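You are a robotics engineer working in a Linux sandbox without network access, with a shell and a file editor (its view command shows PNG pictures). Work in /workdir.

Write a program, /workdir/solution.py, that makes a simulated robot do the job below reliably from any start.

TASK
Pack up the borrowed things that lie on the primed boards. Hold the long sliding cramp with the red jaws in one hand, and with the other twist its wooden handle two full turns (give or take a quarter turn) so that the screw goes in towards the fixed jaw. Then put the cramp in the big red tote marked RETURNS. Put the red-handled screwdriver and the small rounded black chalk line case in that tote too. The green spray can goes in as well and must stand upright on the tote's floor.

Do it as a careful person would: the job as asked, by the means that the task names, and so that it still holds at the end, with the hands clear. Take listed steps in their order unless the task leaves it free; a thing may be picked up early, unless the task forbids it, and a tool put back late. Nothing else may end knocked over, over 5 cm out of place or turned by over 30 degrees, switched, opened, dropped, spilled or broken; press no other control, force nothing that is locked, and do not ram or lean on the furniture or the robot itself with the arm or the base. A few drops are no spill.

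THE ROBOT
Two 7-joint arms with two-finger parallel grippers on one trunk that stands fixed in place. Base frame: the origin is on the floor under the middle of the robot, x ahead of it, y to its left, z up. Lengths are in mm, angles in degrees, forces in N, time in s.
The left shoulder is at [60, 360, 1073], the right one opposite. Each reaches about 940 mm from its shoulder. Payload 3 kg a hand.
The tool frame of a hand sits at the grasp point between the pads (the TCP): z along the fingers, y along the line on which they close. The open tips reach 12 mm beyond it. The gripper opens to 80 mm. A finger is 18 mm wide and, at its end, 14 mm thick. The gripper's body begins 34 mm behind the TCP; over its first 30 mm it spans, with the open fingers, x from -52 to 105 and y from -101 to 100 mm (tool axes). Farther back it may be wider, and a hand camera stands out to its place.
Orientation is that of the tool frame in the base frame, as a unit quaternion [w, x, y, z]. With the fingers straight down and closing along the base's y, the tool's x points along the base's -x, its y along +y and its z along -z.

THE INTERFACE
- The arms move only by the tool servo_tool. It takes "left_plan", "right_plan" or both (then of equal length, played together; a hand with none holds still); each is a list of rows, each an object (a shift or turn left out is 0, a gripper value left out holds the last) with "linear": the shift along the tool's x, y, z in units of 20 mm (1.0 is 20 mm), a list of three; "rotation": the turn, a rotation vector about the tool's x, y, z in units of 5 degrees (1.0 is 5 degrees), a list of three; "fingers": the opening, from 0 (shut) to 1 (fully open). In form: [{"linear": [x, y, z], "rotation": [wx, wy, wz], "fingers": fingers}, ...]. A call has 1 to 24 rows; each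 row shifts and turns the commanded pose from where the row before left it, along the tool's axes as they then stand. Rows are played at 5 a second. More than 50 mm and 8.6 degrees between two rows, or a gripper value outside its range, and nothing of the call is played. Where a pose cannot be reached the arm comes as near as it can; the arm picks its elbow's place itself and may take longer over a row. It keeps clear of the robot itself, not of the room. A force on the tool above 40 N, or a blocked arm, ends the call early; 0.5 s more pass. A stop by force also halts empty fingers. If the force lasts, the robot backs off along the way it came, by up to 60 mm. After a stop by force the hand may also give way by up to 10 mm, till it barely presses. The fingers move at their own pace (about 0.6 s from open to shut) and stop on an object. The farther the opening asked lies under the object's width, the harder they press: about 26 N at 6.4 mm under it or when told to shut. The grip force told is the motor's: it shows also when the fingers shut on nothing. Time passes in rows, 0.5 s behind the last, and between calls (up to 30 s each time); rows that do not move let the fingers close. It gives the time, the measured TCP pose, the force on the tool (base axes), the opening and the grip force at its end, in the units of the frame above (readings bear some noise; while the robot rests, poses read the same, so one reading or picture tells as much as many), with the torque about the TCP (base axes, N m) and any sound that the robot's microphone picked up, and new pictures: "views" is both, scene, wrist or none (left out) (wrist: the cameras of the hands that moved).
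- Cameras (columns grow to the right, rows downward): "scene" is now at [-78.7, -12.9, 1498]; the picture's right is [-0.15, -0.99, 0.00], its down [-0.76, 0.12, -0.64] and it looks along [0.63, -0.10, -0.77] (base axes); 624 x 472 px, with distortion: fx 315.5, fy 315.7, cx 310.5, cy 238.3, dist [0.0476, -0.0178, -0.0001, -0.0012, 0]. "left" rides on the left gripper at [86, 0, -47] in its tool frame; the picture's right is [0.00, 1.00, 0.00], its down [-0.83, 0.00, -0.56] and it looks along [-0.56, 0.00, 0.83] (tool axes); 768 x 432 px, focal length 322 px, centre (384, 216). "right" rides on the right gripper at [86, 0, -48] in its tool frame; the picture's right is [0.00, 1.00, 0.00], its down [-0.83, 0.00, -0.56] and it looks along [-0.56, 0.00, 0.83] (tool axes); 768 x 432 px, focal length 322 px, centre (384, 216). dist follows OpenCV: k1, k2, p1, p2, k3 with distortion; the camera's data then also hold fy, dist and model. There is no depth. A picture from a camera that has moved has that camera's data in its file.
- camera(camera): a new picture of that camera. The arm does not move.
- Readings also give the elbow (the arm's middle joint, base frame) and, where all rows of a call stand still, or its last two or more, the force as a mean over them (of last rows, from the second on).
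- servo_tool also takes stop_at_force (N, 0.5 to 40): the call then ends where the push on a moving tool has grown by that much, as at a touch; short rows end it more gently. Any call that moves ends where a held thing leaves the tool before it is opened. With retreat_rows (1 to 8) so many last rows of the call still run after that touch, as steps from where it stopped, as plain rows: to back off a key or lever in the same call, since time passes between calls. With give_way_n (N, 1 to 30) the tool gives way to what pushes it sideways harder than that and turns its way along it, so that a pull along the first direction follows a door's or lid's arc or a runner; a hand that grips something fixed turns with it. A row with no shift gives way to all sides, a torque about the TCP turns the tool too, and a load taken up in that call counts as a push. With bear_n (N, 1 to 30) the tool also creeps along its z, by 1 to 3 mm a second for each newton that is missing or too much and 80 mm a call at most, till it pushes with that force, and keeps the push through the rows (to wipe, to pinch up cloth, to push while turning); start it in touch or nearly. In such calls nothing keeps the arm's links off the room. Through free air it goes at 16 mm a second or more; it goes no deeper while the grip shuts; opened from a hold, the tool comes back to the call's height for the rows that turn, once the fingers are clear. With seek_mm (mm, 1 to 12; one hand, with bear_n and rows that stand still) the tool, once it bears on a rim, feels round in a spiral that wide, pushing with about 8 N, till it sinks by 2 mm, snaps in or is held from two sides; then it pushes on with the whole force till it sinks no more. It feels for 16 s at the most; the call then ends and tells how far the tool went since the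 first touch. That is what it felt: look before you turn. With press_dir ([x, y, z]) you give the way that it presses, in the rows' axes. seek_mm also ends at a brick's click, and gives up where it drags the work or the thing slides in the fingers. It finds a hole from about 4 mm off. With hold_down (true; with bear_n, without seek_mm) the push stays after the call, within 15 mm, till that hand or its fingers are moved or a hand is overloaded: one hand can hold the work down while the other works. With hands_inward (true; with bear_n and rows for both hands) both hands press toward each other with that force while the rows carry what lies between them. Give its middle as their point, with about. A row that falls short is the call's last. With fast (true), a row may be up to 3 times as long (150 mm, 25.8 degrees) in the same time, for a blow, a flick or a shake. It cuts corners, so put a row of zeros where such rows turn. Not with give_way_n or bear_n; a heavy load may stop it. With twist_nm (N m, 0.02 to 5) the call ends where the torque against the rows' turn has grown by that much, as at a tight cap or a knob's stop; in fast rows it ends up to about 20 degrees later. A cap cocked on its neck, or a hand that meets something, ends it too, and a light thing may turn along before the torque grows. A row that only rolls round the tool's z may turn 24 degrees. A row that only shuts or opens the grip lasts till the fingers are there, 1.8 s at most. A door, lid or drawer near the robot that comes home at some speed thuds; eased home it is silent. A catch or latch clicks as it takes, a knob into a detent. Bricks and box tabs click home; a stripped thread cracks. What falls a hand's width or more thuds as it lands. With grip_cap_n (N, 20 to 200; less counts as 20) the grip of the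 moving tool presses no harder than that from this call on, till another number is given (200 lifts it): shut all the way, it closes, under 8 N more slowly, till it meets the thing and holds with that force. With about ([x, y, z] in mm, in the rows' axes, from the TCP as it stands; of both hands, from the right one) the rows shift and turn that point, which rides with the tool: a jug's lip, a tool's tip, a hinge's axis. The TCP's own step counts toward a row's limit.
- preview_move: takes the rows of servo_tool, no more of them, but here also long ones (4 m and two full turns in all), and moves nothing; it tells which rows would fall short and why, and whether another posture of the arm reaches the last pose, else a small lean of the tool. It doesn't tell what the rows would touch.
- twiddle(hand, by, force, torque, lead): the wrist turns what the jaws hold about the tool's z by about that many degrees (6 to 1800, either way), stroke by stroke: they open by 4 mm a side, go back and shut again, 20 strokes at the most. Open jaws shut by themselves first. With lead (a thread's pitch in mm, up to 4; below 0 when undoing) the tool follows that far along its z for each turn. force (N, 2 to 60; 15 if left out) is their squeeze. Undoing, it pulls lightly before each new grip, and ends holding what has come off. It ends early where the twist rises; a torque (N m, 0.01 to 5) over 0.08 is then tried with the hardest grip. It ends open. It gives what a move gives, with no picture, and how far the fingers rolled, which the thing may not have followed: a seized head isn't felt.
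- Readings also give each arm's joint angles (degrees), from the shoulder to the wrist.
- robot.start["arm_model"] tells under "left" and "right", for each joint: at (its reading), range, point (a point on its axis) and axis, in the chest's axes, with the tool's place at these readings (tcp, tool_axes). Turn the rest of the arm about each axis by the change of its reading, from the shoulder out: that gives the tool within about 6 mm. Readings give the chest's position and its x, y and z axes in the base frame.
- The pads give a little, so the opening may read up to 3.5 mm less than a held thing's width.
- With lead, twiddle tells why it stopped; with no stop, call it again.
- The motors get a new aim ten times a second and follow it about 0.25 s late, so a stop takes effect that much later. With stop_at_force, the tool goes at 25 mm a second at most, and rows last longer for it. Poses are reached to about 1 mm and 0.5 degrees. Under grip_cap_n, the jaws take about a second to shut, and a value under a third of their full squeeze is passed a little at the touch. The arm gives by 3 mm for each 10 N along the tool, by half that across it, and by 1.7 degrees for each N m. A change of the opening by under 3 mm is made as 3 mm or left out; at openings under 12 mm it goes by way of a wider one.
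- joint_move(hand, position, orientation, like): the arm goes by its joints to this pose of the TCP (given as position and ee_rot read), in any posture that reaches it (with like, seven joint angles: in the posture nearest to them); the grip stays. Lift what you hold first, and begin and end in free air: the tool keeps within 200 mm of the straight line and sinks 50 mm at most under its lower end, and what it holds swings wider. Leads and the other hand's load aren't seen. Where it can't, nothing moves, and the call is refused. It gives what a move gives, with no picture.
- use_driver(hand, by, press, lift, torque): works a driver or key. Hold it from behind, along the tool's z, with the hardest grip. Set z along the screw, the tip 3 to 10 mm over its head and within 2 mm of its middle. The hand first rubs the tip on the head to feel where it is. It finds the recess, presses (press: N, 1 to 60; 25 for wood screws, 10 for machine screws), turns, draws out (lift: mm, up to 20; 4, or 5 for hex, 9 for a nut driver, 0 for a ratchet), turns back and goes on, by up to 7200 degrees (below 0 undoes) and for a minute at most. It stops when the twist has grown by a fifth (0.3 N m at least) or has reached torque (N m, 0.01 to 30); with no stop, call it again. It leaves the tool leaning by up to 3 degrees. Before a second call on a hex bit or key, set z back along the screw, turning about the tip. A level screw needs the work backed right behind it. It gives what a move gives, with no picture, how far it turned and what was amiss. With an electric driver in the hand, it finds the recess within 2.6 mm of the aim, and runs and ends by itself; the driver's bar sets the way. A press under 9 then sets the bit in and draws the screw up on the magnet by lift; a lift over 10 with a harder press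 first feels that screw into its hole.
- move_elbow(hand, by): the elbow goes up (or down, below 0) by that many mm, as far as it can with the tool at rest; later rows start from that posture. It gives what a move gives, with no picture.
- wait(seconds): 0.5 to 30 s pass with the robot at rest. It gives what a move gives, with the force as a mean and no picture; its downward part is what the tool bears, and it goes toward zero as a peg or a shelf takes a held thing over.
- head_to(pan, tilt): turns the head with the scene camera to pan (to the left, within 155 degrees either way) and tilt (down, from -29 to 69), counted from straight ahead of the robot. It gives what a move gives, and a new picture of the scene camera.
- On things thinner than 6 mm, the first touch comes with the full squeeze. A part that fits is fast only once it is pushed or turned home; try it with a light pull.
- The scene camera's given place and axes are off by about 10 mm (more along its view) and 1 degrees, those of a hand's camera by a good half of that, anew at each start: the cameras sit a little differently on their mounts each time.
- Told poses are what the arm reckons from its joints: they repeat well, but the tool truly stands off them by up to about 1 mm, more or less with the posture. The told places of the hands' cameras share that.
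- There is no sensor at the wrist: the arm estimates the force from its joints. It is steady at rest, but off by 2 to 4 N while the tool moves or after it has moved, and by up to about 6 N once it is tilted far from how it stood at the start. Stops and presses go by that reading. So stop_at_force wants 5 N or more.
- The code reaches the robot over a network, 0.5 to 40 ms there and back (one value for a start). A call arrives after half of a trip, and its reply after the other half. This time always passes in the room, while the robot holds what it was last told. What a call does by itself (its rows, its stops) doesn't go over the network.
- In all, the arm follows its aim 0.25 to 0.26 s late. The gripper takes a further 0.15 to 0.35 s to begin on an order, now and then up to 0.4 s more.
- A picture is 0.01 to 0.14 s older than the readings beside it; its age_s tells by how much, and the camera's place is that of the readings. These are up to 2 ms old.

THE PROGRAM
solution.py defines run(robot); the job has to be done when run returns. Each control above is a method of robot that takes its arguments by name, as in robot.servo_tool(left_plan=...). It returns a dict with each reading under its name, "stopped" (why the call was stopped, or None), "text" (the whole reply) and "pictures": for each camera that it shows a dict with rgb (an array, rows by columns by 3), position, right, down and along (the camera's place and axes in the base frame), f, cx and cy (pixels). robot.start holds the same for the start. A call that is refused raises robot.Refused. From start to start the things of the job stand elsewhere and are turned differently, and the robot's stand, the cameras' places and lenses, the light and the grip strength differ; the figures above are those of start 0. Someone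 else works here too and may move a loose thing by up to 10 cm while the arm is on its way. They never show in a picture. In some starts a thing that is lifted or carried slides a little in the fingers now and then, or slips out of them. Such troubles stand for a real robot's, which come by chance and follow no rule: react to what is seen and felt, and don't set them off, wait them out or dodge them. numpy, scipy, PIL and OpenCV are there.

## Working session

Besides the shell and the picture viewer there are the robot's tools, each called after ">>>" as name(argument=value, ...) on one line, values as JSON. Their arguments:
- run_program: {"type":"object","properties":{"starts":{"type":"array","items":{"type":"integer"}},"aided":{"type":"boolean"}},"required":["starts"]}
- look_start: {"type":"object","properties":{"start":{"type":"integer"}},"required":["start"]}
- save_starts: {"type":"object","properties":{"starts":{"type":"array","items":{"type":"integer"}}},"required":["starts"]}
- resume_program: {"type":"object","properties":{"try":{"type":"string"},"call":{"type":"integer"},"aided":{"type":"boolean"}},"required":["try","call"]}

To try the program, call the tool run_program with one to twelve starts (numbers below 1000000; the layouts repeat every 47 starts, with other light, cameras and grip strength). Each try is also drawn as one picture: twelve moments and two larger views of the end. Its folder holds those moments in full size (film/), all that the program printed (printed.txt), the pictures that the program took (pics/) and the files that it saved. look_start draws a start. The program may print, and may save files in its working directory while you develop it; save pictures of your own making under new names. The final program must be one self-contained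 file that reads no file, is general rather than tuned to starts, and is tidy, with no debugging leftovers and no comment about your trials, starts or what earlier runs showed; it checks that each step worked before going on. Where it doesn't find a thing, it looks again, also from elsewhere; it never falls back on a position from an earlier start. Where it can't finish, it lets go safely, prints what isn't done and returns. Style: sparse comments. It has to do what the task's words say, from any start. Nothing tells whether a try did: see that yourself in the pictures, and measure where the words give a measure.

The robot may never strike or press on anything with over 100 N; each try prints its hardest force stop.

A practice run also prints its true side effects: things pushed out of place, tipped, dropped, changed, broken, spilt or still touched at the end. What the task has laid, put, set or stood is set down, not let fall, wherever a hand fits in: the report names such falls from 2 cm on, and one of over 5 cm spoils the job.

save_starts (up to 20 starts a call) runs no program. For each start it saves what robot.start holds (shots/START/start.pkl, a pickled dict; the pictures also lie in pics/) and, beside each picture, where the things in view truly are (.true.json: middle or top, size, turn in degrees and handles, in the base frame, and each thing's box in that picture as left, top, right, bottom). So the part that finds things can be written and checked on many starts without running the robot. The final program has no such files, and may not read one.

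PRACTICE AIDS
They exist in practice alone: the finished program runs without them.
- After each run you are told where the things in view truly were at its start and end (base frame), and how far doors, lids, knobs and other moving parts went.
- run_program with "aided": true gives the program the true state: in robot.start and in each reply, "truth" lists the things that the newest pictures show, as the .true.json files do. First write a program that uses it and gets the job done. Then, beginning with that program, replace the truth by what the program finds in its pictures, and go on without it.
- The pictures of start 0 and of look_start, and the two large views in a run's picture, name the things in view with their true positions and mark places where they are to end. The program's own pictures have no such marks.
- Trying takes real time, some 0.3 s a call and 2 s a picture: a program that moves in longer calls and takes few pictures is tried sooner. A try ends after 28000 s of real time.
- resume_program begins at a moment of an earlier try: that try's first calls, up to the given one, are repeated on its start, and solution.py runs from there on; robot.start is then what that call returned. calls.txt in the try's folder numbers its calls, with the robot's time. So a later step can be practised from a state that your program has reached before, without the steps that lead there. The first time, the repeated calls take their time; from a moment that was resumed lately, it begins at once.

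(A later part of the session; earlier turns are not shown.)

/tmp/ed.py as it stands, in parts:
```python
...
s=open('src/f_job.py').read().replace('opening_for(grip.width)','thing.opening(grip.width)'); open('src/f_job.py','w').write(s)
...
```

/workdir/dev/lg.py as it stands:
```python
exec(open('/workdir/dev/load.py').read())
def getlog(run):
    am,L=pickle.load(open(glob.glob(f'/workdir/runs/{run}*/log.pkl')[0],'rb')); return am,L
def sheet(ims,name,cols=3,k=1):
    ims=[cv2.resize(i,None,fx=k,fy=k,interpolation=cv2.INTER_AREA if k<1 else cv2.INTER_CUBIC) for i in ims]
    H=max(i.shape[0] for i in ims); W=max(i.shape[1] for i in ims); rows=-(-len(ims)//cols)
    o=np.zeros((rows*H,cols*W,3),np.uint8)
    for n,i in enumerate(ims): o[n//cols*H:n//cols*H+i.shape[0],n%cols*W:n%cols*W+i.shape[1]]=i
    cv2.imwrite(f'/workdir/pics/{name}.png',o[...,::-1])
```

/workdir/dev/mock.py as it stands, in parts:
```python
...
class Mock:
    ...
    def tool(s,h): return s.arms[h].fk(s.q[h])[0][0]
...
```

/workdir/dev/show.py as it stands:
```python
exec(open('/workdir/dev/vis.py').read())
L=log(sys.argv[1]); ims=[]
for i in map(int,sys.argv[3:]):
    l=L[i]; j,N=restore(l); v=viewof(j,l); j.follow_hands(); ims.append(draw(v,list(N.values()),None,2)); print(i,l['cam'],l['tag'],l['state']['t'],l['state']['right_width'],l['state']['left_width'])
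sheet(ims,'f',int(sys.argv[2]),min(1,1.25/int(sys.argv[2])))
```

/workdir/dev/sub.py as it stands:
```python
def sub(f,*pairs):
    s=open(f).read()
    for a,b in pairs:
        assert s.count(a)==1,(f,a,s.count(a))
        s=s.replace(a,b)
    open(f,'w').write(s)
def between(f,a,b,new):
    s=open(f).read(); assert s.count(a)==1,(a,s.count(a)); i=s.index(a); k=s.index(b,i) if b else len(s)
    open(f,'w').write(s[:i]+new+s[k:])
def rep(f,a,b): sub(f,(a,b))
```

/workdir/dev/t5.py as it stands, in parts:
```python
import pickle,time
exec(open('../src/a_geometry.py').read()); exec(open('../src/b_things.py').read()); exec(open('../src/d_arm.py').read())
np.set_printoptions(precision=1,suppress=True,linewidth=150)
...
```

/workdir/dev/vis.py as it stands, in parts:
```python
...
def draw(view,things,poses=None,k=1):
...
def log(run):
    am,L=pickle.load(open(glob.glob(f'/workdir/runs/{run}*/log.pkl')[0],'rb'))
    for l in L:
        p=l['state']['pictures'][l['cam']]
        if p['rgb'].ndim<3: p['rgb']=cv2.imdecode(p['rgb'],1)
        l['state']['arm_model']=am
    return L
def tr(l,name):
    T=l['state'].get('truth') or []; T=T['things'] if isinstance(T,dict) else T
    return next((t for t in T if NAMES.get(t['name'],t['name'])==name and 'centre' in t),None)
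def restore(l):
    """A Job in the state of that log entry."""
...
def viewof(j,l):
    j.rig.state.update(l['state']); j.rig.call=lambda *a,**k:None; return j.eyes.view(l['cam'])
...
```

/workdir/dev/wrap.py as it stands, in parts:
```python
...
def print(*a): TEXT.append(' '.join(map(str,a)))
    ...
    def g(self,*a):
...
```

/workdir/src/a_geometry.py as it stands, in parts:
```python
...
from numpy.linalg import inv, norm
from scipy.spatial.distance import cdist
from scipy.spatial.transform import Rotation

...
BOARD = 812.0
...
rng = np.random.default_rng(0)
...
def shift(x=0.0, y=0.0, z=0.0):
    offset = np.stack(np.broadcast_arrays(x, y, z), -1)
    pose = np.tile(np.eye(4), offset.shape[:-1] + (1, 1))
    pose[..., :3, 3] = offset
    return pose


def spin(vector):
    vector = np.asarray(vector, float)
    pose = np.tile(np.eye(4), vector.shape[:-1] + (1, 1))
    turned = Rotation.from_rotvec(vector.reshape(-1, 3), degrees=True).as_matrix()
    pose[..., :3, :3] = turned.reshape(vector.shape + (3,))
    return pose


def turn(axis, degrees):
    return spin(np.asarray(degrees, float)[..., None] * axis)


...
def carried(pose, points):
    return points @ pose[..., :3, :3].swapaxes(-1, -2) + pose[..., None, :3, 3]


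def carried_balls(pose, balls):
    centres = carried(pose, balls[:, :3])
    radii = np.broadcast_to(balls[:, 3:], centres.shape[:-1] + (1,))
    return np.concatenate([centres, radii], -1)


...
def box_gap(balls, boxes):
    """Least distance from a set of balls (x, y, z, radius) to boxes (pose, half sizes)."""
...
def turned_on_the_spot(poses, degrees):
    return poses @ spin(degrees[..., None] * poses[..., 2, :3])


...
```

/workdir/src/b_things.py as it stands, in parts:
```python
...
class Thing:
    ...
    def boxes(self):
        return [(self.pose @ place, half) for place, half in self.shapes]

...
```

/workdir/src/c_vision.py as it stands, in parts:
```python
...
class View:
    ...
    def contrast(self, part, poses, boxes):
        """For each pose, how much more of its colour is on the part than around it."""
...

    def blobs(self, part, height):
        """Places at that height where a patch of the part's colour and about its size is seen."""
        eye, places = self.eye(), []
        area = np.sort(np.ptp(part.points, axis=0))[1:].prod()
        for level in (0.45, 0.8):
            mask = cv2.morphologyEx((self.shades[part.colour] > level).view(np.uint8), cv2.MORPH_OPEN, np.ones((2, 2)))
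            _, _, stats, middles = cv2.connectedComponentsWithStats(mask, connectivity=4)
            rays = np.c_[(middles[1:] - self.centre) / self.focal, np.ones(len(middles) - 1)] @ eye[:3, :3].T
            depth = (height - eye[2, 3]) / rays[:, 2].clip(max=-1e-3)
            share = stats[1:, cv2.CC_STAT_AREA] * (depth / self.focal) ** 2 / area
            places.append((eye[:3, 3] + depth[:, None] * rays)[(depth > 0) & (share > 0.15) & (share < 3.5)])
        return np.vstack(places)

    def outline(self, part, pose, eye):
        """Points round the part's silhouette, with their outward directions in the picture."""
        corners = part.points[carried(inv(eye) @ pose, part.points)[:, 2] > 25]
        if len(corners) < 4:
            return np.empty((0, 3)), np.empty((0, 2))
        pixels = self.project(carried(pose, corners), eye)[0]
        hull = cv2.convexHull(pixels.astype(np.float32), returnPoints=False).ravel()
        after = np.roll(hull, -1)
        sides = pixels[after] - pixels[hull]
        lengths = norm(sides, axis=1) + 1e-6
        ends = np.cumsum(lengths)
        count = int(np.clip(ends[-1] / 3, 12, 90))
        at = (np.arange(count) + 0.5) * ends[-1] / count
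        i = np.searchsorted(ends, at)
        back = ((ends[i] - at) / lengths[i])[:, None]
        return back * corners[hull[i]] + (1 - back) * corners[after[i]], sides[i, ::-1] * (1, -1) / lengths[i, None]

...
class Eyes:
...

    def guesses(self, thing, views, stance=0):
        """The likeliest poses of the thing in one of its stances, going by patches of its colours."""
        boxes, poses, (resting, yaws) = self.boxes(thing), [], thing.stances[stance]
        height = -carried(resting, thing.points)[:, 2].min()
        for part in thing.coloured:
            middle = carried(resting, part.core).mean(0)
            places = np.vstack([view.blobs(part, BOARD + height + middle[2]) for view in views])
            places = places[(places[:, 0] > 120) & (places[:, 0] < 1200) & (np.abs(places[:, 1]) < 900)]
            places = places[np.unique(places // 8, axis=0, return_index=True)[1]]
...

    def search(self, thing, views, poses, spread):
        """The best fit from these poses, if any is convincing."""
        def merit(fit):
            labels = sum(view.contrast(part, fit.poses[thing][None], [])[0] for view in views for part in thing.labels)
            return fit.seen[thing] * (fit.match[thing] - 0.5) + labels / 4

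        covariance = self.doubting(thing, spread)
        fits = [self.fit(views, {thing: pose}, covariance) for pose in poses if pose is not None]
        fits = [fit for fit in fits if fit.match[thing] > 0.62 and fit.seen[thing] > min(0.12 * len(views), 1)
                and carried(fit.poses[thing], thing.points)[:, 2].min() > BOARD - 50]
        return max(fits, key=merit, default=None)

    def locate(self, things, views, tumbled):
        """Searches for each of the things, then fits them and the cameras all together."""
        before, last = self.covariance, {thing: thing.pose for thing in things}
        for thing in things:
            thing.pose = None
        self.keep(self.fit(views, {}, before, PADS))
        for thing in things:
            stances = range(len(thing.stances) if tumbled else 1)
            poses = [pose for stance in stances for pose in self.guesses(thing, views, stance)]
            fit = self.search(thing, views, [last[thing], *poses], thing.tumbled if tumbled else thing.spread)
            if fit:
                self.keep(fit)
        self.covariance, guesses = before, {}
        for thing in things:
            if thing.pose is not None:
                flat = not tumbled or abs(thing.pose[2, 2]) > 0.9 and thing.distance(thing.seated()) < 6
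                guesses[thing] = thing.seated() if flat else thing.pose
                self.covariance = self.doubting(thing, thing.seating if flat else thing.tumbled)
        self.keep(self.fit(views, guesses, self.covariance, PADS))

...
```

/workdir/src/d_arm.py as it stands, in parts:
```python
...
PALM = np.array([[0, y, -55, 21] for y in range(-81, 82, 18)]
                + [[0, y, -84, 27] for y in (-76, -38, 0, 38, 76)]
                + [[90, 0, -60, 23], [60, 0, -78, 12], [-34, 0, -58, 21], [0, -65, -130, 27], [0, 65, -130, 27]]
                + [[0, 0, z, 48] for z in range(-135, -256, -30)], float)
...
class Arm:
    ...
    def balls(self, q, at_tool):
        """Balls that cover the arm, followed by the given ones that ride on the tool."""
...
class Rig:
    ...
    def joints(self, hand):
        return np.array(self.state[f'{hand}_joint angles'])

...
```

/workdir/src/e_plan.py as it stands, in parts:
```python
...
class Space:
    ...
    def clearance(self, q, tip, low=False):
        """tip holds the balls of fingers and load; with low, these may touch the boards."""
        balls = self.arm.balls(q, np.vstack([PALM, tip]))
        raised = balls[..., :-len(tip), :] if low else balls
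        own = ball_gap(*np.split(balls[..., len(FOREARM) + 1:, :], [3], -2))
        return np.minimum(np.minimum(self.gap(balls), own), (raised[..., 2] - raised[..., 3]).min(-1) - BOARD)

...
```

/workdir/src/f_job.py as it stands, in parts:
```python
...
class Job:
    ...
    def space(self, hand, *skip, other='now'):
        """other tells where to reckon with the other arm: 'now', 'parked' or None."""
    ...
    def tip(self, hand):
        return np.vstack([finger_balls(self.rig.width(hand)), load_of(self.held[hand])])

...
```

```bash
cd /workdir; cat dev/sl.py; for r in 022 025 028 029; do python dev/sl.py $r; done; cut -c1-150 runs/029_start138/log.txt | head -24; grep -B8 -A6 "met something" runs/029_*/log.txt | cut -c1-150
```

```text
import glob,re,sys
for f in sorted(glob.glob('runs/0[12][0-9]_start*/log.txt')):
    if f<'runs/'+sys.argv[1]: continue
    ev=[]; pick=None; state=None
    for l in open(f):
        m=re.match(r'(\d+) pick (\w)\w+ (\w\w\w)[\w ]* \S+ \[(.*)\]',l)
        if m:
            import math; z=float(m[4].split()[2]); h=math.hypot(*map(float,m[4].split()[:2])); pick=f"{m[2]}{m[3]}{math.degrees(math.atan2(h,-z)):.0f}"; ev.append(pick); state='pick'; continue
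        if re.match(r'\d+ (put|lay_cramp|twist)',l): state='put'
        if l.startswith('   touch'): state=None
        m=re.match(r'\s+#\d+ (\w+) .*d\[(.*?)\]',l)
        if m and state=='put' and m[1]!='tote':
            d=list(map(float,m[2].split()))
            if max(map(abs,d[:3]))>5 or max(map(abs,d[3:]))>5: ev[-1]+='<'+','.join(f'{v:.0f}' for v in d)+'>'
        if 'slipped out' in l: ev[-1]+='!OUT'+('c' if state=='put' else 'l'); state=None
    s=' '.join(ev)
    if '<' in s or '!' in s: print(f[5:-8],s)
    else: print(f[5:-8],'-',*[e for e in ev if 'spr' in e])
022_start103 lcra0 rcra11<-5,-1,-6,1,-1,-0> rscr0 lcha17 lspr0<-0,-0,-14,1,2,-0> lcha0 rcha30 rspr37
022_start107 - lspr52
022_start111 rcra29<-3,-1,-7,2,-2,0>!OUTc lscr0 rscr13 lcha13 rcha0 lspr37!OUTl lspr37!OUTl lspr34
022_start113 lcra18 rcra11 lspr0 rscr17<6,1,2,0,1,0> lspr0 lcha13 rcha13 rspr22
022_start47 rcra11!OUTl rcra11!OUTl rcra11 rscr18 lcha13 rcha13 rspr52
022_start72 - rspr0
022_start75 - lspr37
022_start77 - lspr0 rspr22
022_start84 lcra29 rcra11 rscr17<6,-1,-0,-0,3,0> lspr0 lcha18 lcha31!OUTc lcha18!OUTc lcha13 lcha13 lcha17!OUTc lcha0 lcha0 rspr34
022_start95 lcra0 rcra11 rscr0 lcha0 rcha13 rspr53<3,-0,-22,-0,-3,1>
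022_start97 - lspr22
022_start99 - lspr51
025_start111 rcra8 lcra13 rcra19<-2,0,-7,0,3,-0> lscr17 rscr0<-2,-1,6,0,-3,1> lcha13 rcha30 lspr52!OUTc
025_start47 rcra11 lcra30 rcra11!OUTc lcra19<-0,-1,7,-1,-4,1> lcra30 rcra13 rscr0 rcha37!OUTl lcha17 rcha0!OUTc rcha0!OUTl rcha13 rspr52<1,0,-20,1,-1,0>
025_start58 lcra22 lcra30 rcra0 rscr0 lspr0 lcha31 rcha16 rspr19!OUTc rscr0 rscr17 rscr13 rscr0<2,1,-7,-1,1,0> rscr0
025_start59 lcra18<-1,-0,-3,-1,-14,-0> lcra13 rcra0<5,0,-6,3,2,-1> rscr0 lcha16 rcha17 lspr37
025_start67 lcha37 lcra0 rcra11 rscr13 rscr16 lscr17 lscr17 rscr18<8,0,6,-0,-6,0> rscr0 rscr13<9,-0,4,-1,-0,0> rcha0
025_start99 lcra0 rcra11 rscr0 lcha38<7,1,0,-0,2,1> rcha0 rcha0 lspr52
026_start111 -
027_start111 - lspr13 rspr0 lspr37 rspr36
028_start114 - rspr36
028_start120 - lspr22
028_start121 - rspr53
028_start122 lcra29 lcra29 rcra0<0,-0,-9,0,-2,-0> rcra11 lcra29 rcra0 lscr18 lscr17 lcha30 lspr50
028_start123 lcra17 rcra29 rscr0 lspr19 lcha37 rcha29!OUTc rcha29!OUTc rcha32 rcha29 rspr18
028_start124 - lspr19 rspr19
028_start125 - lspr52
028_start126 - rspr66
028_start127 -
028_start128 - lspr51
028_start129 - rspr17
028_start130 lcra46 rcra11!OUTc lscr30 rcha13!OUTc rcha0<-2,-1,-34,0,2,0> lspr52
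029_start127 - rspr0
029_start130 lcra46 rcra11 lscr18 rcha13<-0,0,-28,0,-0,0> lspr53<-0,1,-24,-0,-0,0>
029_start131 lcra17 rcra11 lcra30 rcra11 rscr17 lspr0 lcha18<-0,-2,-35,-0,0,-0> rcha16 rspr22
029_start132 lcra17 rcra11<-6,0,-9,1,2,0>!OUTc rscr0 rcha17 rcha17!OUTc rcha17 lspr53
029_start133 - lspr19
029_start134 - lspr37
029_start135 - lspr65
029_start136 - lspr51
029_start137 lcra0 rcra11 rscr0 rcha0!OUTc rcha13 lspr35
029_start138 rcra26 lcra45 rcra19<-0,1,-7,0,-0,0> rscr31 rscr16 rcha29 lspr35
029_start139 - lspr18
029_start140 - lspr19
025_start111 rcra8 lcra13 rcra19<-2,0,-7,0,3,-0> lscr17 rscr0<-2,-1,6,0,-3,1> lcha13 rcha30 lspr52!OUTc
025_start47 rcra11 lcra30 rcra11!OUTc lcra19<-0,-1,7,-1,-4,1> lcra30 rcra13 rscr0 rcha37!OUTl lcha17 rcha0!OUTc rcha0!OUTl rcha13 rspr52<1,0,-20,1,-1,0>
025_start58 lcra22 lcra30 rcra0 rscr0 lspr0 lcha31 rcha16 rspr19!OUTc rscr0 rscr17 rscr13 rscr0<2,1,-7,-1,1,0> rscr0
025_start59 lcra18<-1,-0,-3,-1,-14,-0> lcra13 rcra0<5,0,-6,3,2,-1> rscr0 lcha16 rcha17 lspr37
025_start67 lcha37 lcra0 rcra11 rscr13 rscr16 lscr17 lscr17 rscr18<8,0,6,-0,-6,0> rscr0 rscr13<9,-0,4,-1,-0,0> rcha0
025_start99 lcra0 rcra11 rscr0 lcha38<7,1,0,-0,2,1> rcha0 rcha0 lspr52
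026_start111 -
027_start111 - lspr13 rspr0 lspr37 rspr36
028_start114 - rspr36
028_start120 - lspr22
028_start121 - rspr53
028_start122 lcra29 lcra29 rcra0<0,-0,-9,0,-2,-0> rcra11 lcra29 rcra0 lscr18 lscr17 lcha30 lspr50
028_start123 lcra17 rcra29 rscr0 lspr19 lcha37 rcha29!OUTc rcha29!OUTc rcha32 rcha29 rspr18
028_start124 - lspr19 rspr19
028_start125 - lspr52
028_start126 - rspr66
028_start127 -
028_start128 - lspr51
028_start129 - rspr17
028_start130 lcra46 rcra11!OUTc lscr30 rcha13!OUTc rcha0<-2,-1,-34,0,2,0> lspr52
029_start127 - rspr0
029_start130 lcra46 rcra11 lscr18 rcha13<-0,0,-28,0,-0,0> lspr53<-0,1,-24,-0,-0,0>
029_start131 lcra17 rcra11 lcra30 rcra11 rscr17 lspr0 lcha18<-0,-2,-35,-0,0,-0> rcha16 rspr22
029_start132 lcra17 rcra11<-6,0,-9,1,2,0>!OUTc rscr0 rcha17 rcha17!OUTc rcha17 lspr53
029_start133 - lspr19
029_start134 - lspr37
029_start135 - lspr65
029_start136 - lspr51
029_start137 lcra0 rcra11 rscr0 rcha0!OUTc rcha13 lspr35
029_start138 rcra26 lcra45 rcra19<-0,1,-7,0,-0,0> rscr31 rscr16 rcha29 lspr35
029_start139 - lspr18
029_start140 - lspr19
028_start114 - rspr36
028_start120 - lspr22
028_start121 - rspr53
028_start122 lcra29 lcra29 rcra0<0,-0,-9,0,-2,-0> rcra11 lcra29 rcra0 lscr18 lscr17 lcha30 lspr50
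028_start123 lcra17 rcra29 rscr0 lspr19 lcha37 rcha29!OUTc rcha29!OUTc rcha32 rcha29 rspr18
028_start124 - lspr19 rspr19
028_start125 - lspr52
028_start126 - rspr66
028_start127 -
028_start128 - lspr51
028_start129 - rspr17
028_start130 lcra46 rcra11!OUTc lscr30 rcha13!OUTc rcha0<-2,-1,-34,0,2,0> lspr52
029_start127 - rspr0
029_start130 lcra46 rcra11 lscr18 rcha13<-0,0,-28,0,-0,0> lspr53<-0,1,-24,-0,-0,0>
029_start131 lcra17 rcra11 lcra30 rcra11 rscr17 lspr0 lcha18<-0,-2,-35,-0,0,-0> rcha16 rspr22
029_start132 lcra17 rcra11<-6,0,-9,1,2,0>!OUTc rscr0 rcha17 rcha17!OUTc rcha17 lspr53
029_start133 - lspr19
029_start134 - lspr37
029_start135 - lspr65
029_start136 - lspr51
029_start137 lcra0 rcra11 rscr0 rcha0!OUTc rcha13 lspr35
029_start138 rcra26 lcra45 rcra19<-0,1,-7,0,-0,0> rscr31 rscr16 rcha29 lspr35
029_start139 - lspr18
029_start140 - lspr19
029_start127 - rspr0
029_start130 lcra46 rcra11 lscr18 rcha13<-0,0,-28,0,-0,0> lspr53<-0,1,-24,-0,-0,0>
029_start131 lcra17 rcra11 lcra30 rcra11 rscr17 lspr0 lcha18<-0,-2,-35,-0,0,-0> rcha16 rspr22
029_start132 lcra17 rcra11<-6,0,-9,1,2,0>!OUTc rscr0 rcha17 rcha17!OUTc rcha17 lspr53
029_start133 - lspr19
029_start134 - lspr37
029_start135 - lspr65
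029_start136 - lspr51
029_start137 lcra0 rcra11 rscr0 rcha0!OUTc rcha13 lspr35
029_start138 rcra26 lcra45 rcra19<-0,1,-7,0,-0,0> rscr31 rscr16 rcha29 lspr35
029_start139 - lspr18
029_start140 - lspr19
27 survey [1 0 1] [-0 -0 0]t2 [-0 0 1]t23 [-0 0 1] [-1 1 1]
27 pick right cramp 1.6 [-0.2 0.4 -0.9]
   #9 cramp s0.4 m0.65 d[-1 -1 -0 0 0 -0] e[-1 1 0]t2
   #10 cramp s0.2 m0.49 d[0 0 0 0 -0 -0] e[-1 0 0]t2
66 put right 5.5 [378 117 828]
   #12 tote UNSEEN s0.0 m0.00 d[-0 -0 0 -0 -0 -0] e[1 0 1]
   #12 cramp s0.4 m0.97 d[0 -0 -1 0 -1 0] e[1 1 -1]t1
   touch [378 119 830]
   #13 cramp s0.3 m0.70 d[1 -0 9 1 -2 -0] e[2 2 9]
98 pick left cramp 1.6 [-0.1 -0.7 -0.7]
   #15 cramp s0.5 m0.63 d[3 5 -3 1 2 -0] e[-2 6 6]
   #16 cramp s0.5 m0.68 d[-0 1 -0 0 0 -0] e[-3 6 6]
110 pick right cramp 3.8 [-0.1 -0.3 -0.9]
   #18 cramp s0.4 m0.61 d[-6 -3 -2 -0 1 2] e[1 -1 5]t2
   #19 cramp s0.2 m0.52 d[0 -1 -0 0 0 -0] e[2 -2 5]t2
134 twist
   #22 cramp s1.6 m0.57 d[-0 1 -7 0 -0 0] e[0 -1 -1]t24
   #25 cramp s1.6 m0.58 d[0 1 -1 1 -0 -0] e[1 -1 -1]t23
   turned 720 722.3 grip [-32 29 8]
218 lay_cramp
   #27 cramp s0.6 m0.67 d[2 -0 2 0 0 0] e[-1 2 0]t30
   touch [706 -253 870]
   #28 cramp s0.6 m0.58 d[-4 1 7 -1 -6 1] e[-6 -1 6]t12
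257 pick right screwdriver 1.7 [-0.2 0.5 -0.9]
runs/029_start134/log.txt-   #22 cramp s0.6 m0.66 d[-2 0 -0 0 -1 -0] e[-1 -2 -2]t12
runs/029_start134/log.txt-215 pick right screwdriver 1.6 [0.1 0.2 -1.0]
runs/029_start134/log.txt-   #24 screw s0.9 m0.81 d[1 1 0 0 0 0] e[1 -1 0]t23
runs/029_start134/log.txt-   #25 screw s0.7 m0.84 d[0 0 0 -0 0 -0] e[1 -1 0]t23
runs/029_start134/log.txt-240 put right 1.6 [726 -277 836]
runs/029_start134/log.txt-   #27 screw s0.8 m0.74 d[-2 -0 0 -0 1 0] e[-1 -1 1]t23
runs/029_start134/log.txt-   touch [726 -276 959]
runs/029_start134/log.txt-   #29 screw s0.8 m0.92 d[0 -0 -0 -0 -0 0] e[-1 -1 0]t24
runs/029_start134/log.txt:Setback: the screwdriver met something on its way down.
runs/029_start134/log.txt-279 survey [0 -1 -0] [0 0 0] [1 0 0]
runs/029_start134/log.txt-279 put right 4.3 [435 130 826]
runs/029_start134/log.txt-   #35 tote UNSEEN s0.0 m0.00 d[0 0 0 0 0 -0] e[0 -1 -0]
runs/029_start134/log.txt-   #35 screw s0.6 m0.96 d[-0 0 -0 0 -1 0] e[-1 -1 0]t22
runs/029_start134/log.txt-   touch [435 131 826]
runs/029_start134/log.txt-   #36 screw s0.9 m0.68 d[-0 -0 -1 0 0 -0] e[-0 -1 -0]t23
--
runs/029_start138/log.txt-   #28 cramp s0.6 m0.58 d[-4 1 7 -1 -6 1] e[-6 -1 6]t12
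runs/029_start138/log.txt-257 pick right screwdriver 1.7 [-0.2 0.5 -0.9]
runs/029_start138/log.txt-   #30 screw s0.8 m0.64 d[-0 0 0 0 0 -0] e[-0 1 1]t23
runs/029_start138/log.txt-   #31 screw s0.7 m0.78 d[0 -0 -0 0 -0 -0] e[-1 1 1]t23
runs/029_start138/log.txt-277 put right 1.4 [766 -344 842]
runs/029_start138/log.txt-   #33 screw s0.9 m0.84 d[3 -0 0 -0 -0 0] e[1 3 2]t24
runs/029_start138/log.txt-   touch [766 -344 966]
runs/029_start138/log.txt-   #35 screw s0.9 m0.71 d[0 0 1 0 -0 0] e[2 2 2]t24
runs/029_start138/log.txt:Setback: the screwdriver met something on its way down.
runs/029_start138/log.txt-309 survey [1 0 0] [-1 -1 1] [-1 -0 0]
runs/029_start138/log.txt-309 put right 4.5 [441 70 828]
runs/029_start138/log.txt-   #41 tote UNSEEN s0.0 m0.00 d[0 -0 0 -0 -0 -0] e[1 0 0]
runs/029_start138/log.txt-   #41 screw s0.6 m0.92 d[-1 -0 -1 -0 -0 -0] e[1 3 0]t22
runs/029_start138/log.txt-   touch [442 72 829]
runs/029_start138/log.txt-   #42 screw s0.7 m0.75 d[0 -0 0 -0 0 -0] e[1 2 1]t23
```

```bash
cd /workdir; export OMP_NUM_THREADS=1; cat > /tmp/g2.py <<'E'
exec(open('/workdir/dev/vis.py').read())
for run,idx in (('029_start134',(26,28)),('029_start138',(32,34))):
    L=log(run)
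    for i in idx:
        l=L[i]; j,N=restore(l); s=l['state']; q=j.rig.joints('right'); sp=j.space('right')
        B=sp.arm.balls(q,np.vstack([PALM,j.tip('right')])); g=box_gap(B[:,None],j.tote.boxes()); k=g.argmin()
        print(run,i,s['t'],s['right_position'],s['right_contact_force'],s['right_ft_torque'],q,'tote gap',g.min().round(1),k,B[k],'all',sp.clearance(q,j.tip('right'),True).round(1), j.rig.tool('right')[:3,2])
E
python /tmp/g2.py; python dev/show.py 029_start134 2 28 29
```

```text
029_start134 26 256.1 [725.9, -276.3, 1071.1] [-1.8, 1.3, 1.0] [-0.23, -0.18, -0.1] [  3.2  29.2   6.9  75.9  -7.1  84.6 -20.8] tote gap 70.3 46 [ 684.  -301.7 1064.8   12.7] all 70.3 [-0.2 -0.1 -1. ]
029_start134 28 263.9 [725.9, -276.1, 958.7] [-2.2, 3.4, -0.5] [-0.12, -0.25, 0.01] [  3.2  33.2   6.4  86.3  -8.2  70.  -19.7] tote gap 4.2 15 [ 776.6 -339.7 1013.1   21. ] all 4.2 [-0.1 -0.1 -1. ]
029_start138 32 288.5 [765.7, -343.7, 1076.9] [-1.1, 1.0, -0.3] [-0.18, -0.02, 0.05] [  4.2  49.5   3.1  41.1 -15.4 106.1 -38.4] tote gap 51.8 46 [ 728.8 -376.4 1065.    12.7] all 51.8 [-0.3 -0.2 -0.9]
029_start138 34 295.1 [766.0, -343.4, 967.0] [-0.3, 0.8, -0.8] [-0.16, 0.03, 0.09] [  2.9  47.7   3.5  60.  -15.   89.7 -34.6] tote gap 1.9 15 [ 835.3 -390.2 1019.1   21. ] all 1.9 [-0.3 -0.2 -0.9]
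28 right put 263.9 23.5 79.7
29 scene put 263.9 23.5 79.7
```

View /workdir/pics/f.png

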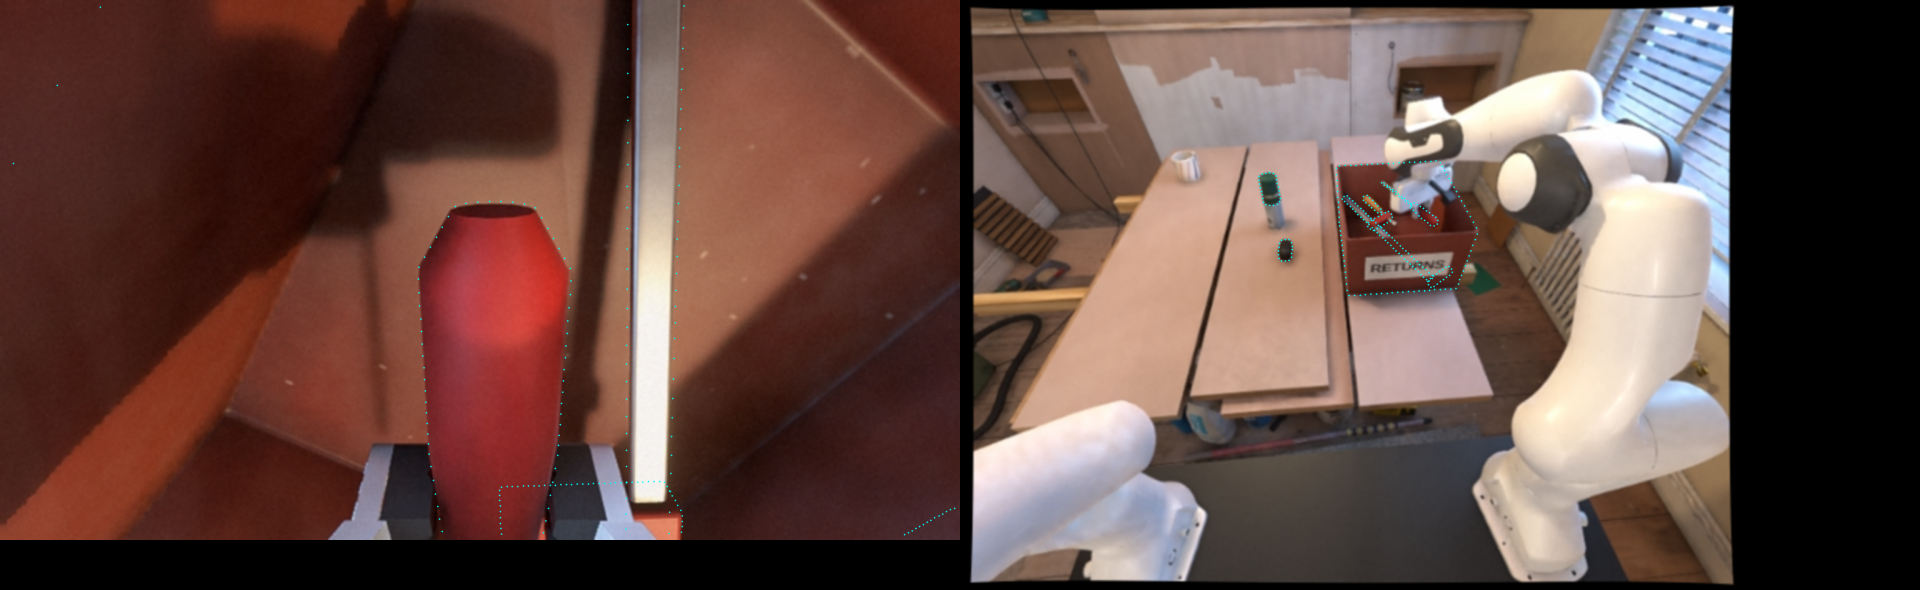

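```bash
cd /workdir; export OMP_NUM_THREADS=1 OPENBLAS_NUM_THREADS=1; cat > /tmp/ed5.py <<'E'
exec(open('/workdir/dev/sub.py').read())
A,B,C,E,F=['src/'+n+'.py' for n in ('a_geometry','b_things','c_vision','e_plan','f_job')]
rep(A,"from scipy.spatial.distance import cdist\n","from scipy.spatial import KDTree\nfrom scipy.spatial.distance import cdist\n")
between(C,"    def blobs(self, part, height):","    def outline(",'''    def blobs(self, part, heights):
        """Places at these heights where a patch of the part's colour and about its size is seen."""
        eye, places = self.eye(), []
        area = np.sort(np.ptp(part.points, axis=0))[1:].prod()
        for level in (0.45, 0.8):
            mask = cv2.morphologyEx((self.shades[part.colour] > level).view(np.uint8), cv2.MORPH_OPEN, np.ones((2, 2)))
            _, _, stats, middles = cv2.connectedComponentsWithStats(mask, connectivity=4)
            rays = np.c_[(middles[1:] - self.centre) / self.focal, np.ones(len(middles) - 1)] @ eye[:3, :3].T
            depth = (np.reshape(heights, (-1, 1)) - eye[2, 3]) / rays[:, 2].clip(max=-1e-3)
            share = stats[1:, cv2.CC_STAT_AREA] * (depth / self.focal) ** 2 / area
            places.append((eye[:3, 3] + depth[..., None] * rays)[(depth > 0) & (share > 0.15) & (share < 3.5)])
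        places = np.vstack(places)
        return places[(places[:, 0] > 120) & (places[:, 0] < 1200) & (np.abs(places[:, 1]) < 900)]

''')
between(C,"    def guesses(self, thing, views, stance=0):","    def search(",'''    def sift(self, thing, views, poses, jostle, sizes):
        """The few poses at which the thing's colours show best, after jostling them by ever less."""
        boxes = self.boxes(thing)
        for size in (0, *sizes):
            if not poses:
                break
            tries = np.concatenate([poses, *jostle(np.array(poses), size)]) if size else np.array(poses)
            merit = np.zeros(len(tries))
            for view in views:
                for part in thing.coloured + thing.labels:
                    merit += view.contrast(part, tries, boxes)
            merit[box_gap(carried_balls(tries, thing.balls), boxes) < -0.7 * thing.balls[:, 3].min()] = 0
            poses, least = [], max(0.1, 0.4 * merit.max())
            while len(poses) < (4 if size == sizes[-1] else 8) and merit.max() > least:
                pose = tries[merit.argmax()]
                poses.append(pose)
                merit[(norm(tries[:, :3, 3] - pose[:3, 3], axis=1) < 25) & (tries[:, :3, 0] @ pose[:3, 0] > 0.9)] = 0
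        return poses

    def guesses(self, thing, views, stances=1):
        """The likeliest poses of the thing in each of its first stances, going by patches of its colours."""
        def jostle(poses, size):
            x, y, yaw = rng.normal(size=(3, 60, 1)) * np.reshape((wide, wide, thing.spread[5]), (3, 1, 1)) * size
            return shift(x, y) @ turned_on_the_spot(poses, yaw)

        wide, likeliest = max(6, 0.1 * np.ptp(thing.points[:, 1])), []
        for resting, yaws in thing.stances[:stances]:
            poses, height = [], -carried(resting, thing.points)[:, 2].min()
            for part in thing.coloured:
                middle = carried(resting, part.core).mean(0)
                places = np.vstack([view.blobs(part, BOARD + height + middle[2]) for view in views])
                places = places[np.unique(places // 8, axis=0, return_index=True)[1]]
                turns = turn(Z, yaws) @ shift(*-middle) @ resting
                poses += list((shift(*places.T)[:, None] @ turns).reshape(-1, 4, 4))
            likeliest += self.sift(thing, views, poses, jostle, (1.5, 0.7, 0.3))
        return likeliest

    def wild_guesses(self, thing, views):
        """The same for a thing that may lean or perch in any way, from where several views see one patch."""
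        def jostle(poses, size):
            offset, vector = rng.normal(size=(2, 150, 1, 3)) * size
            hub = shift(*thing.coloured[rng.integers(len(thing.coloured))].core.mean(0))
            return poses @ hub @ shift(*offset.T[..., None]) [0] @ spin(vector * thing.tumbled[3:] / 3) @ inv(hub)

        poses, turns = [], spin(Rotation.random(1500, rng).as_rotvec(degrees=True))
        for part in thing.coloured:
            sightings = [view.blobs(part, BOARD + np.arange(0, 240, 8)) for view in views]
            places = np.vstack(sightings)
            votes = sum(np.exp(-(KDTree(seen).query(places)[0] / 12) ** 2) for seen in sightings if len(seen))
            for _ in range(4):
                if np.max(votes) > 1.5:
                    place = places[votes.argmax()]
                    votes[norm(places - place, axis=1) < 40] = 0
                    tries = shift(*place) @ turns @ shift(*-part.core.mean(0))
                    poses += list(tries[carried(tries, thing.balls[:, :3])[..., 2].min(1) > BOARD - 30])
        return self.sift(thing, views, poses, jostle, (7, 5, 4, 3, 2, 1.5, 1))

''')
rep(C,'''            offset, vector = rng.normal(size=(2, 150, 1, 3)) * size
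            hub = shift(*thing.coloured[rng.integers(len(thing.coloured))].core.mean(0))
            return poses @ hub @ shift(*offset.T[..., None]) [0] @ spin(vector * thing.tumbled[3:] / 3) @ inv(hub)
''','''            hubs = shift(*rng.choice([part.core.mean(0) for part in thing.coloured], 150).T)
            offsets, vectors = rng.normal(size=(2, 150, 3)) * size
            return poses @ (hubs @ shift(*offsets.T) @ spin(vectors * thing.tumbled[3:] / 3) @ inv(hubs))[:, None]
''')
rep(C,'''            stances = range(len(thing.stances) if tumbled else 1)
            poses = [pose for stance in stances for pose in self.guesses(thing, views, stance)]
            fit = self.search(thing, views, [last[thing], *poses], thing.tumbled if tumbled else thing.spread)
''','''            poses = self.guesses(thing, views, len(thing.stances) if tumbled else 1)
            fit = self.search(thing, views, [last[thing], *poses], thing.tumbled if tumbled else thing.spread)
            if tumbled and not fit:
                fit = self.search(thing, views, self.wild_guesses(thing, views), thing.tumbled)
''')
E
python /tmp/ed5.py; cat > /tmp/v1.py <<'E'
exec(open('/workdir/dev/vis.py').read())
def test(run,idx,name='cramp'):
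    L=log(run); j,N=restore(L[idx[0]]); views=[viewof(j,L[i]) for i in idx]; t=N[name]; T=tr(L[idx[-1]],name)
    for k in range(3):
        t0=time.time(); t.pose=None; G=j.eyes.wild_guesses(t,views); t1=time.time(); f=j.eyes.search(t,views,G,t.tumbled)
        print(run,len(G),f'{t1-t0:.1f}s',T and (T['centre'],T['tilt']),f and (f.poses[t][:3,3]-T['centre'],f.poses[t][2,:3].round(2).tolist(),round(f.match[t],2),round(f.seen[t],1)),flush=True)
    if f: sheet([draw(v,[t],f.poses,2) for v in views],'f',3,.42)
if __name__=='__main__':
    L=log('022_start111'); print([(i,l['cam'],l['tag']) for i,l in enumerate(L[:26])])
    test('029_start132',range(17,22))
E
python /tmp/v1.py
```

```text
[(0, 'scene', 'survey'), (1, 'right', 'survey'), (2, 'left', 'survey'), (3, 'right', 'survey'), (4, 'right', 'survey'), (5, 'left', 'survey'), (6, 'left', 'survey'), (7, 'scene', 'survey'), (8, 'right', 'close_on'), (9, 'scene', 'close_on'), (10, 'right', 'close_on'), (11, 'left', 'measure_cramp'), (12, 'left', 'measure_cramp'), (13, 'right', 'measure_cramp'), (14, 'right', 'survey'), (15, 'left', 'survey'), (16, 'left', 'survey'), (17, 'scene', 'survey'), (18, 'right', 'survey'), (19, 'right', 'survey'), (20, 'left', 'survey'), (21, 'left', 'survey'), (22, 'scene', 'survey'), (23, 'right', 'survey'), (24, 'left', 'survey'), (25, 'left', 'survey')]
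029_start132 4 3.4s ([458.0, 56.0, 854.0], 61) (array([ 1.4, -0.9,  0.5]), [-0.01, -0.87, 0.5], np.float64(0.73), 3.9)
029_start132 4 2.5s ([458.0, 56.0, 854.0], 61) (array([ 1.3, -0.9,  0.5]), [-0.01, -0.87, 0.5], np.float64(0.74), 3.9)
029_start132 4 2.6s ([458.0, 56.0, 854.0], 61) (array([ 1.4, -0.9,  0.6]), [-0.01, -0.87, 0.5], np.float64(0.74), 3.9)
```

View /workdir/pics/f.png

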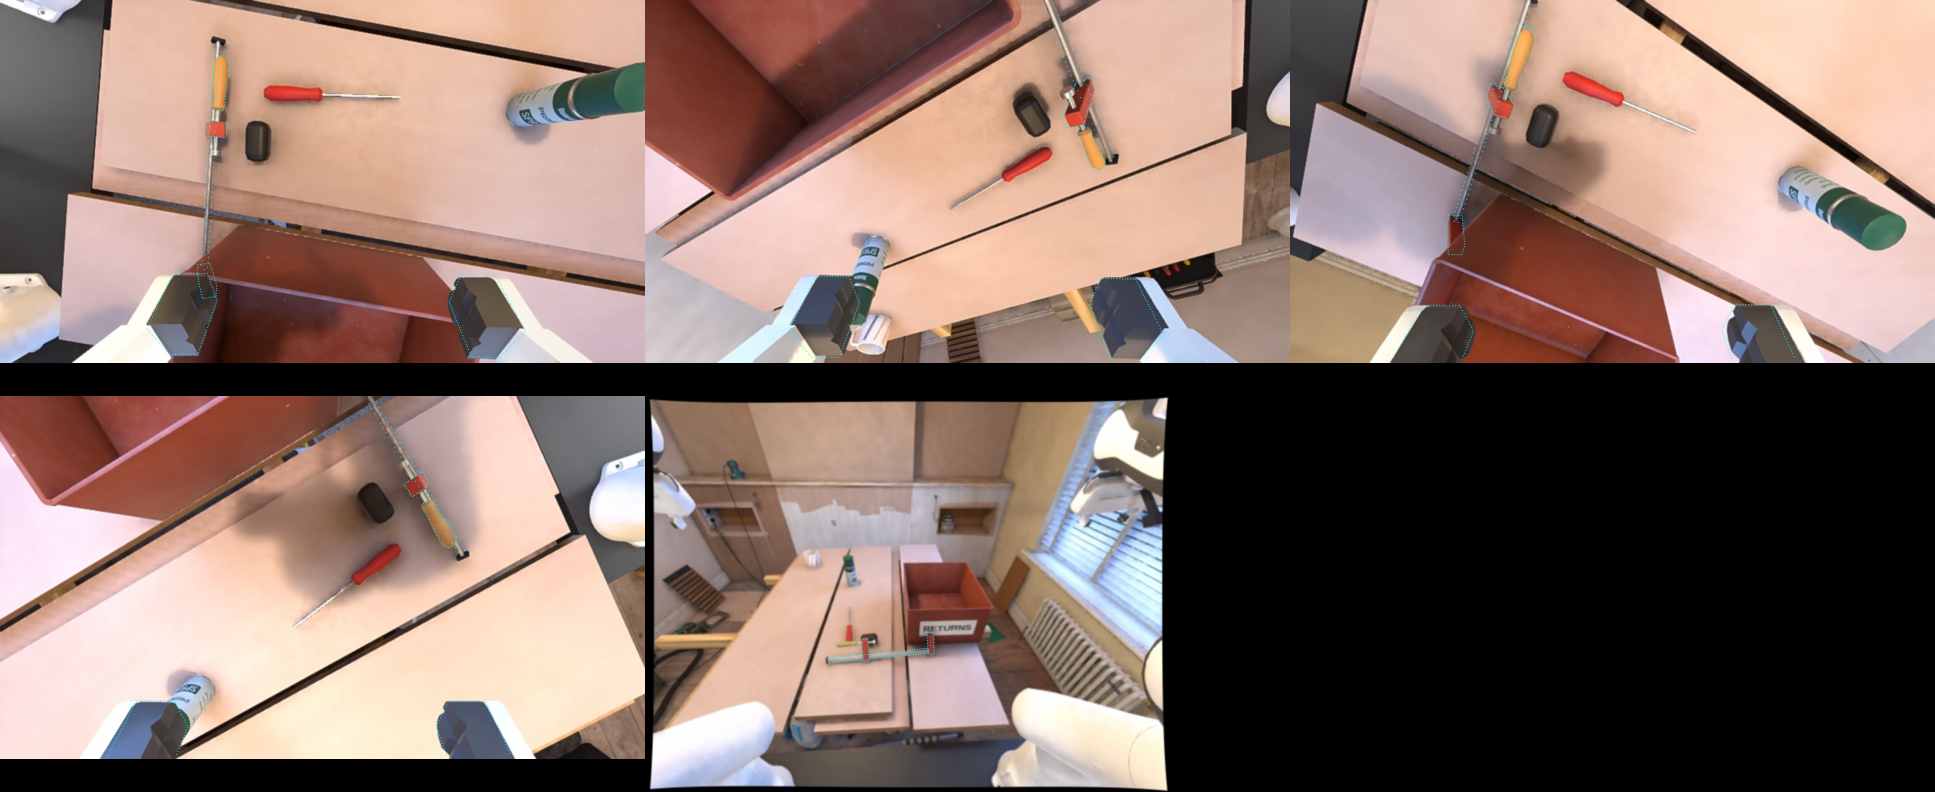

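```bash
cd /workdir; export OMP_NUM_THREADS=1 OPENBLAS_NUM_THREADS=1; cat > /tmp/v2.py <<'E'
exec(open('/tmp/v1.py').read().split("if __name__")[0])
test('022_start111',range(18,23))
test('029_start132',range(22,27))
test('028_start130',range(26,31))
test('029_start132',range(22,27),'screwdriver')
test('029_start132',range(22,27),'spray can')
test('029_start132',range(22,27),'chalk line')
E
cp pics/f.png pics/f0.png; python /tmp/v2.py
```

```text
022_start111 4 3.1s ([281.0, 143.0, 823.0], 180) (array([-1.2, -1. , -2.7]), [0.01, 0.01, -1.0], np.float64(0.72), 3.6)
022_start111 4 2.5s ([281.0, 143.0, 823.0], 180) (array([-1.2, -1. , -2.7]), [0.01, 0.01, -1.0], np.float64(0.72), 3.6)
022_start111 4 2.0s ([281.0, 143.0, 823.0], 180) (array([-1.2, -1. , -2.7]), [0.01, 0.0, -1.0], np.float64(0.72), 3.6)
029_start132 4 2.1s ([458.0, 56.0, 854.0], 61) (array([ 0.1, -1.6, -2.7]), [-0.0, -0.87, 0.48], np.float64(0.75), 3.3)
029_start132 4 2.0s ([458.0, 56.0, 854.0], 61) (array([ 0.1, -1.6, -2.7]), [-0.0, -0.87, 0.49], np.float64(0.75), 3.3)
029_start132 4 1.6s ([458.0, 56.0, 854.0], 61) (array([-0. , -1.5, -2.6]), [-0.0, -0.87, 0.49], np.float64(0.76), 3.3)
028_start130 4 1.7s ([432.0, 38.0, 823.0], 0) (array([-0.9, -8.5, -2.6]), [0.06, 0.0, 1.0], np.float64(0.76), 3.8)
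028_start130 4 1.4s ([432.0, 38.0, 823.0], 0) (array([-1.1, -8.5, -2.3]), [0.06, -0.01, 1.0], np.float64(0.78), 3.8)
028_start130 4 1.5s ([432.0, 38.0, 823.0], 0) (array([-0.8, -8.5, -2.6]), [0.06, 0.01, 1.0], np.float64(0.77), 3.9)
029_start132 4 0.3s ([635.0, 210.0, 824.0], 23) (array([ 0. , -0.5, -2.8]), [-0.01, 0.48, 0.88], np.float64(0.8), 4.9)
029_start132 4 0.3s ([635.0, 210.0, 824.0], 23) (array([-0.1, -0.5, -2.1]), [0.0, -0.47, -0.88], np.float64(0.79), 4.9)
029_start132 4 0.3s ([635.0, 210.0, 824.0], 23) (array([ 0.1, -0.5, -3.1]), [-0.01, -0.2, -0.98], np.float64(0.81), 4.9)
029_start132 4 0.9s ([969.0, 245.0, 902.0], 0) (array([ 2.5,  0.9, -0.3]), [-0.03, 0.01, 1.0], np.float64(0.9), 4.3)
029_start132 4 0.9s ([969.0, 245.0, 902.0], 0) (array([ 2.2,  0.9, -0.1]), [-0.0, 0.01, 1.0], np.float64(0.91), 4.4)
029_start132 4 0.8s ([969.0, 245.0, 902.0], 0) (array([ 2.6,  0.7, -0.2]), [-0.0, 0.01, 1.0], np.float64(0.9), 4.4)
029_start132 4 0.4s ([523.0, 109.0, 834.0], 0) None
029_start132 4 0.4s ([523.0, 109.0, 834.0], 0) None
029_start132 4 0.4s ([523.0, 109.0, 834.0], 0) None
```

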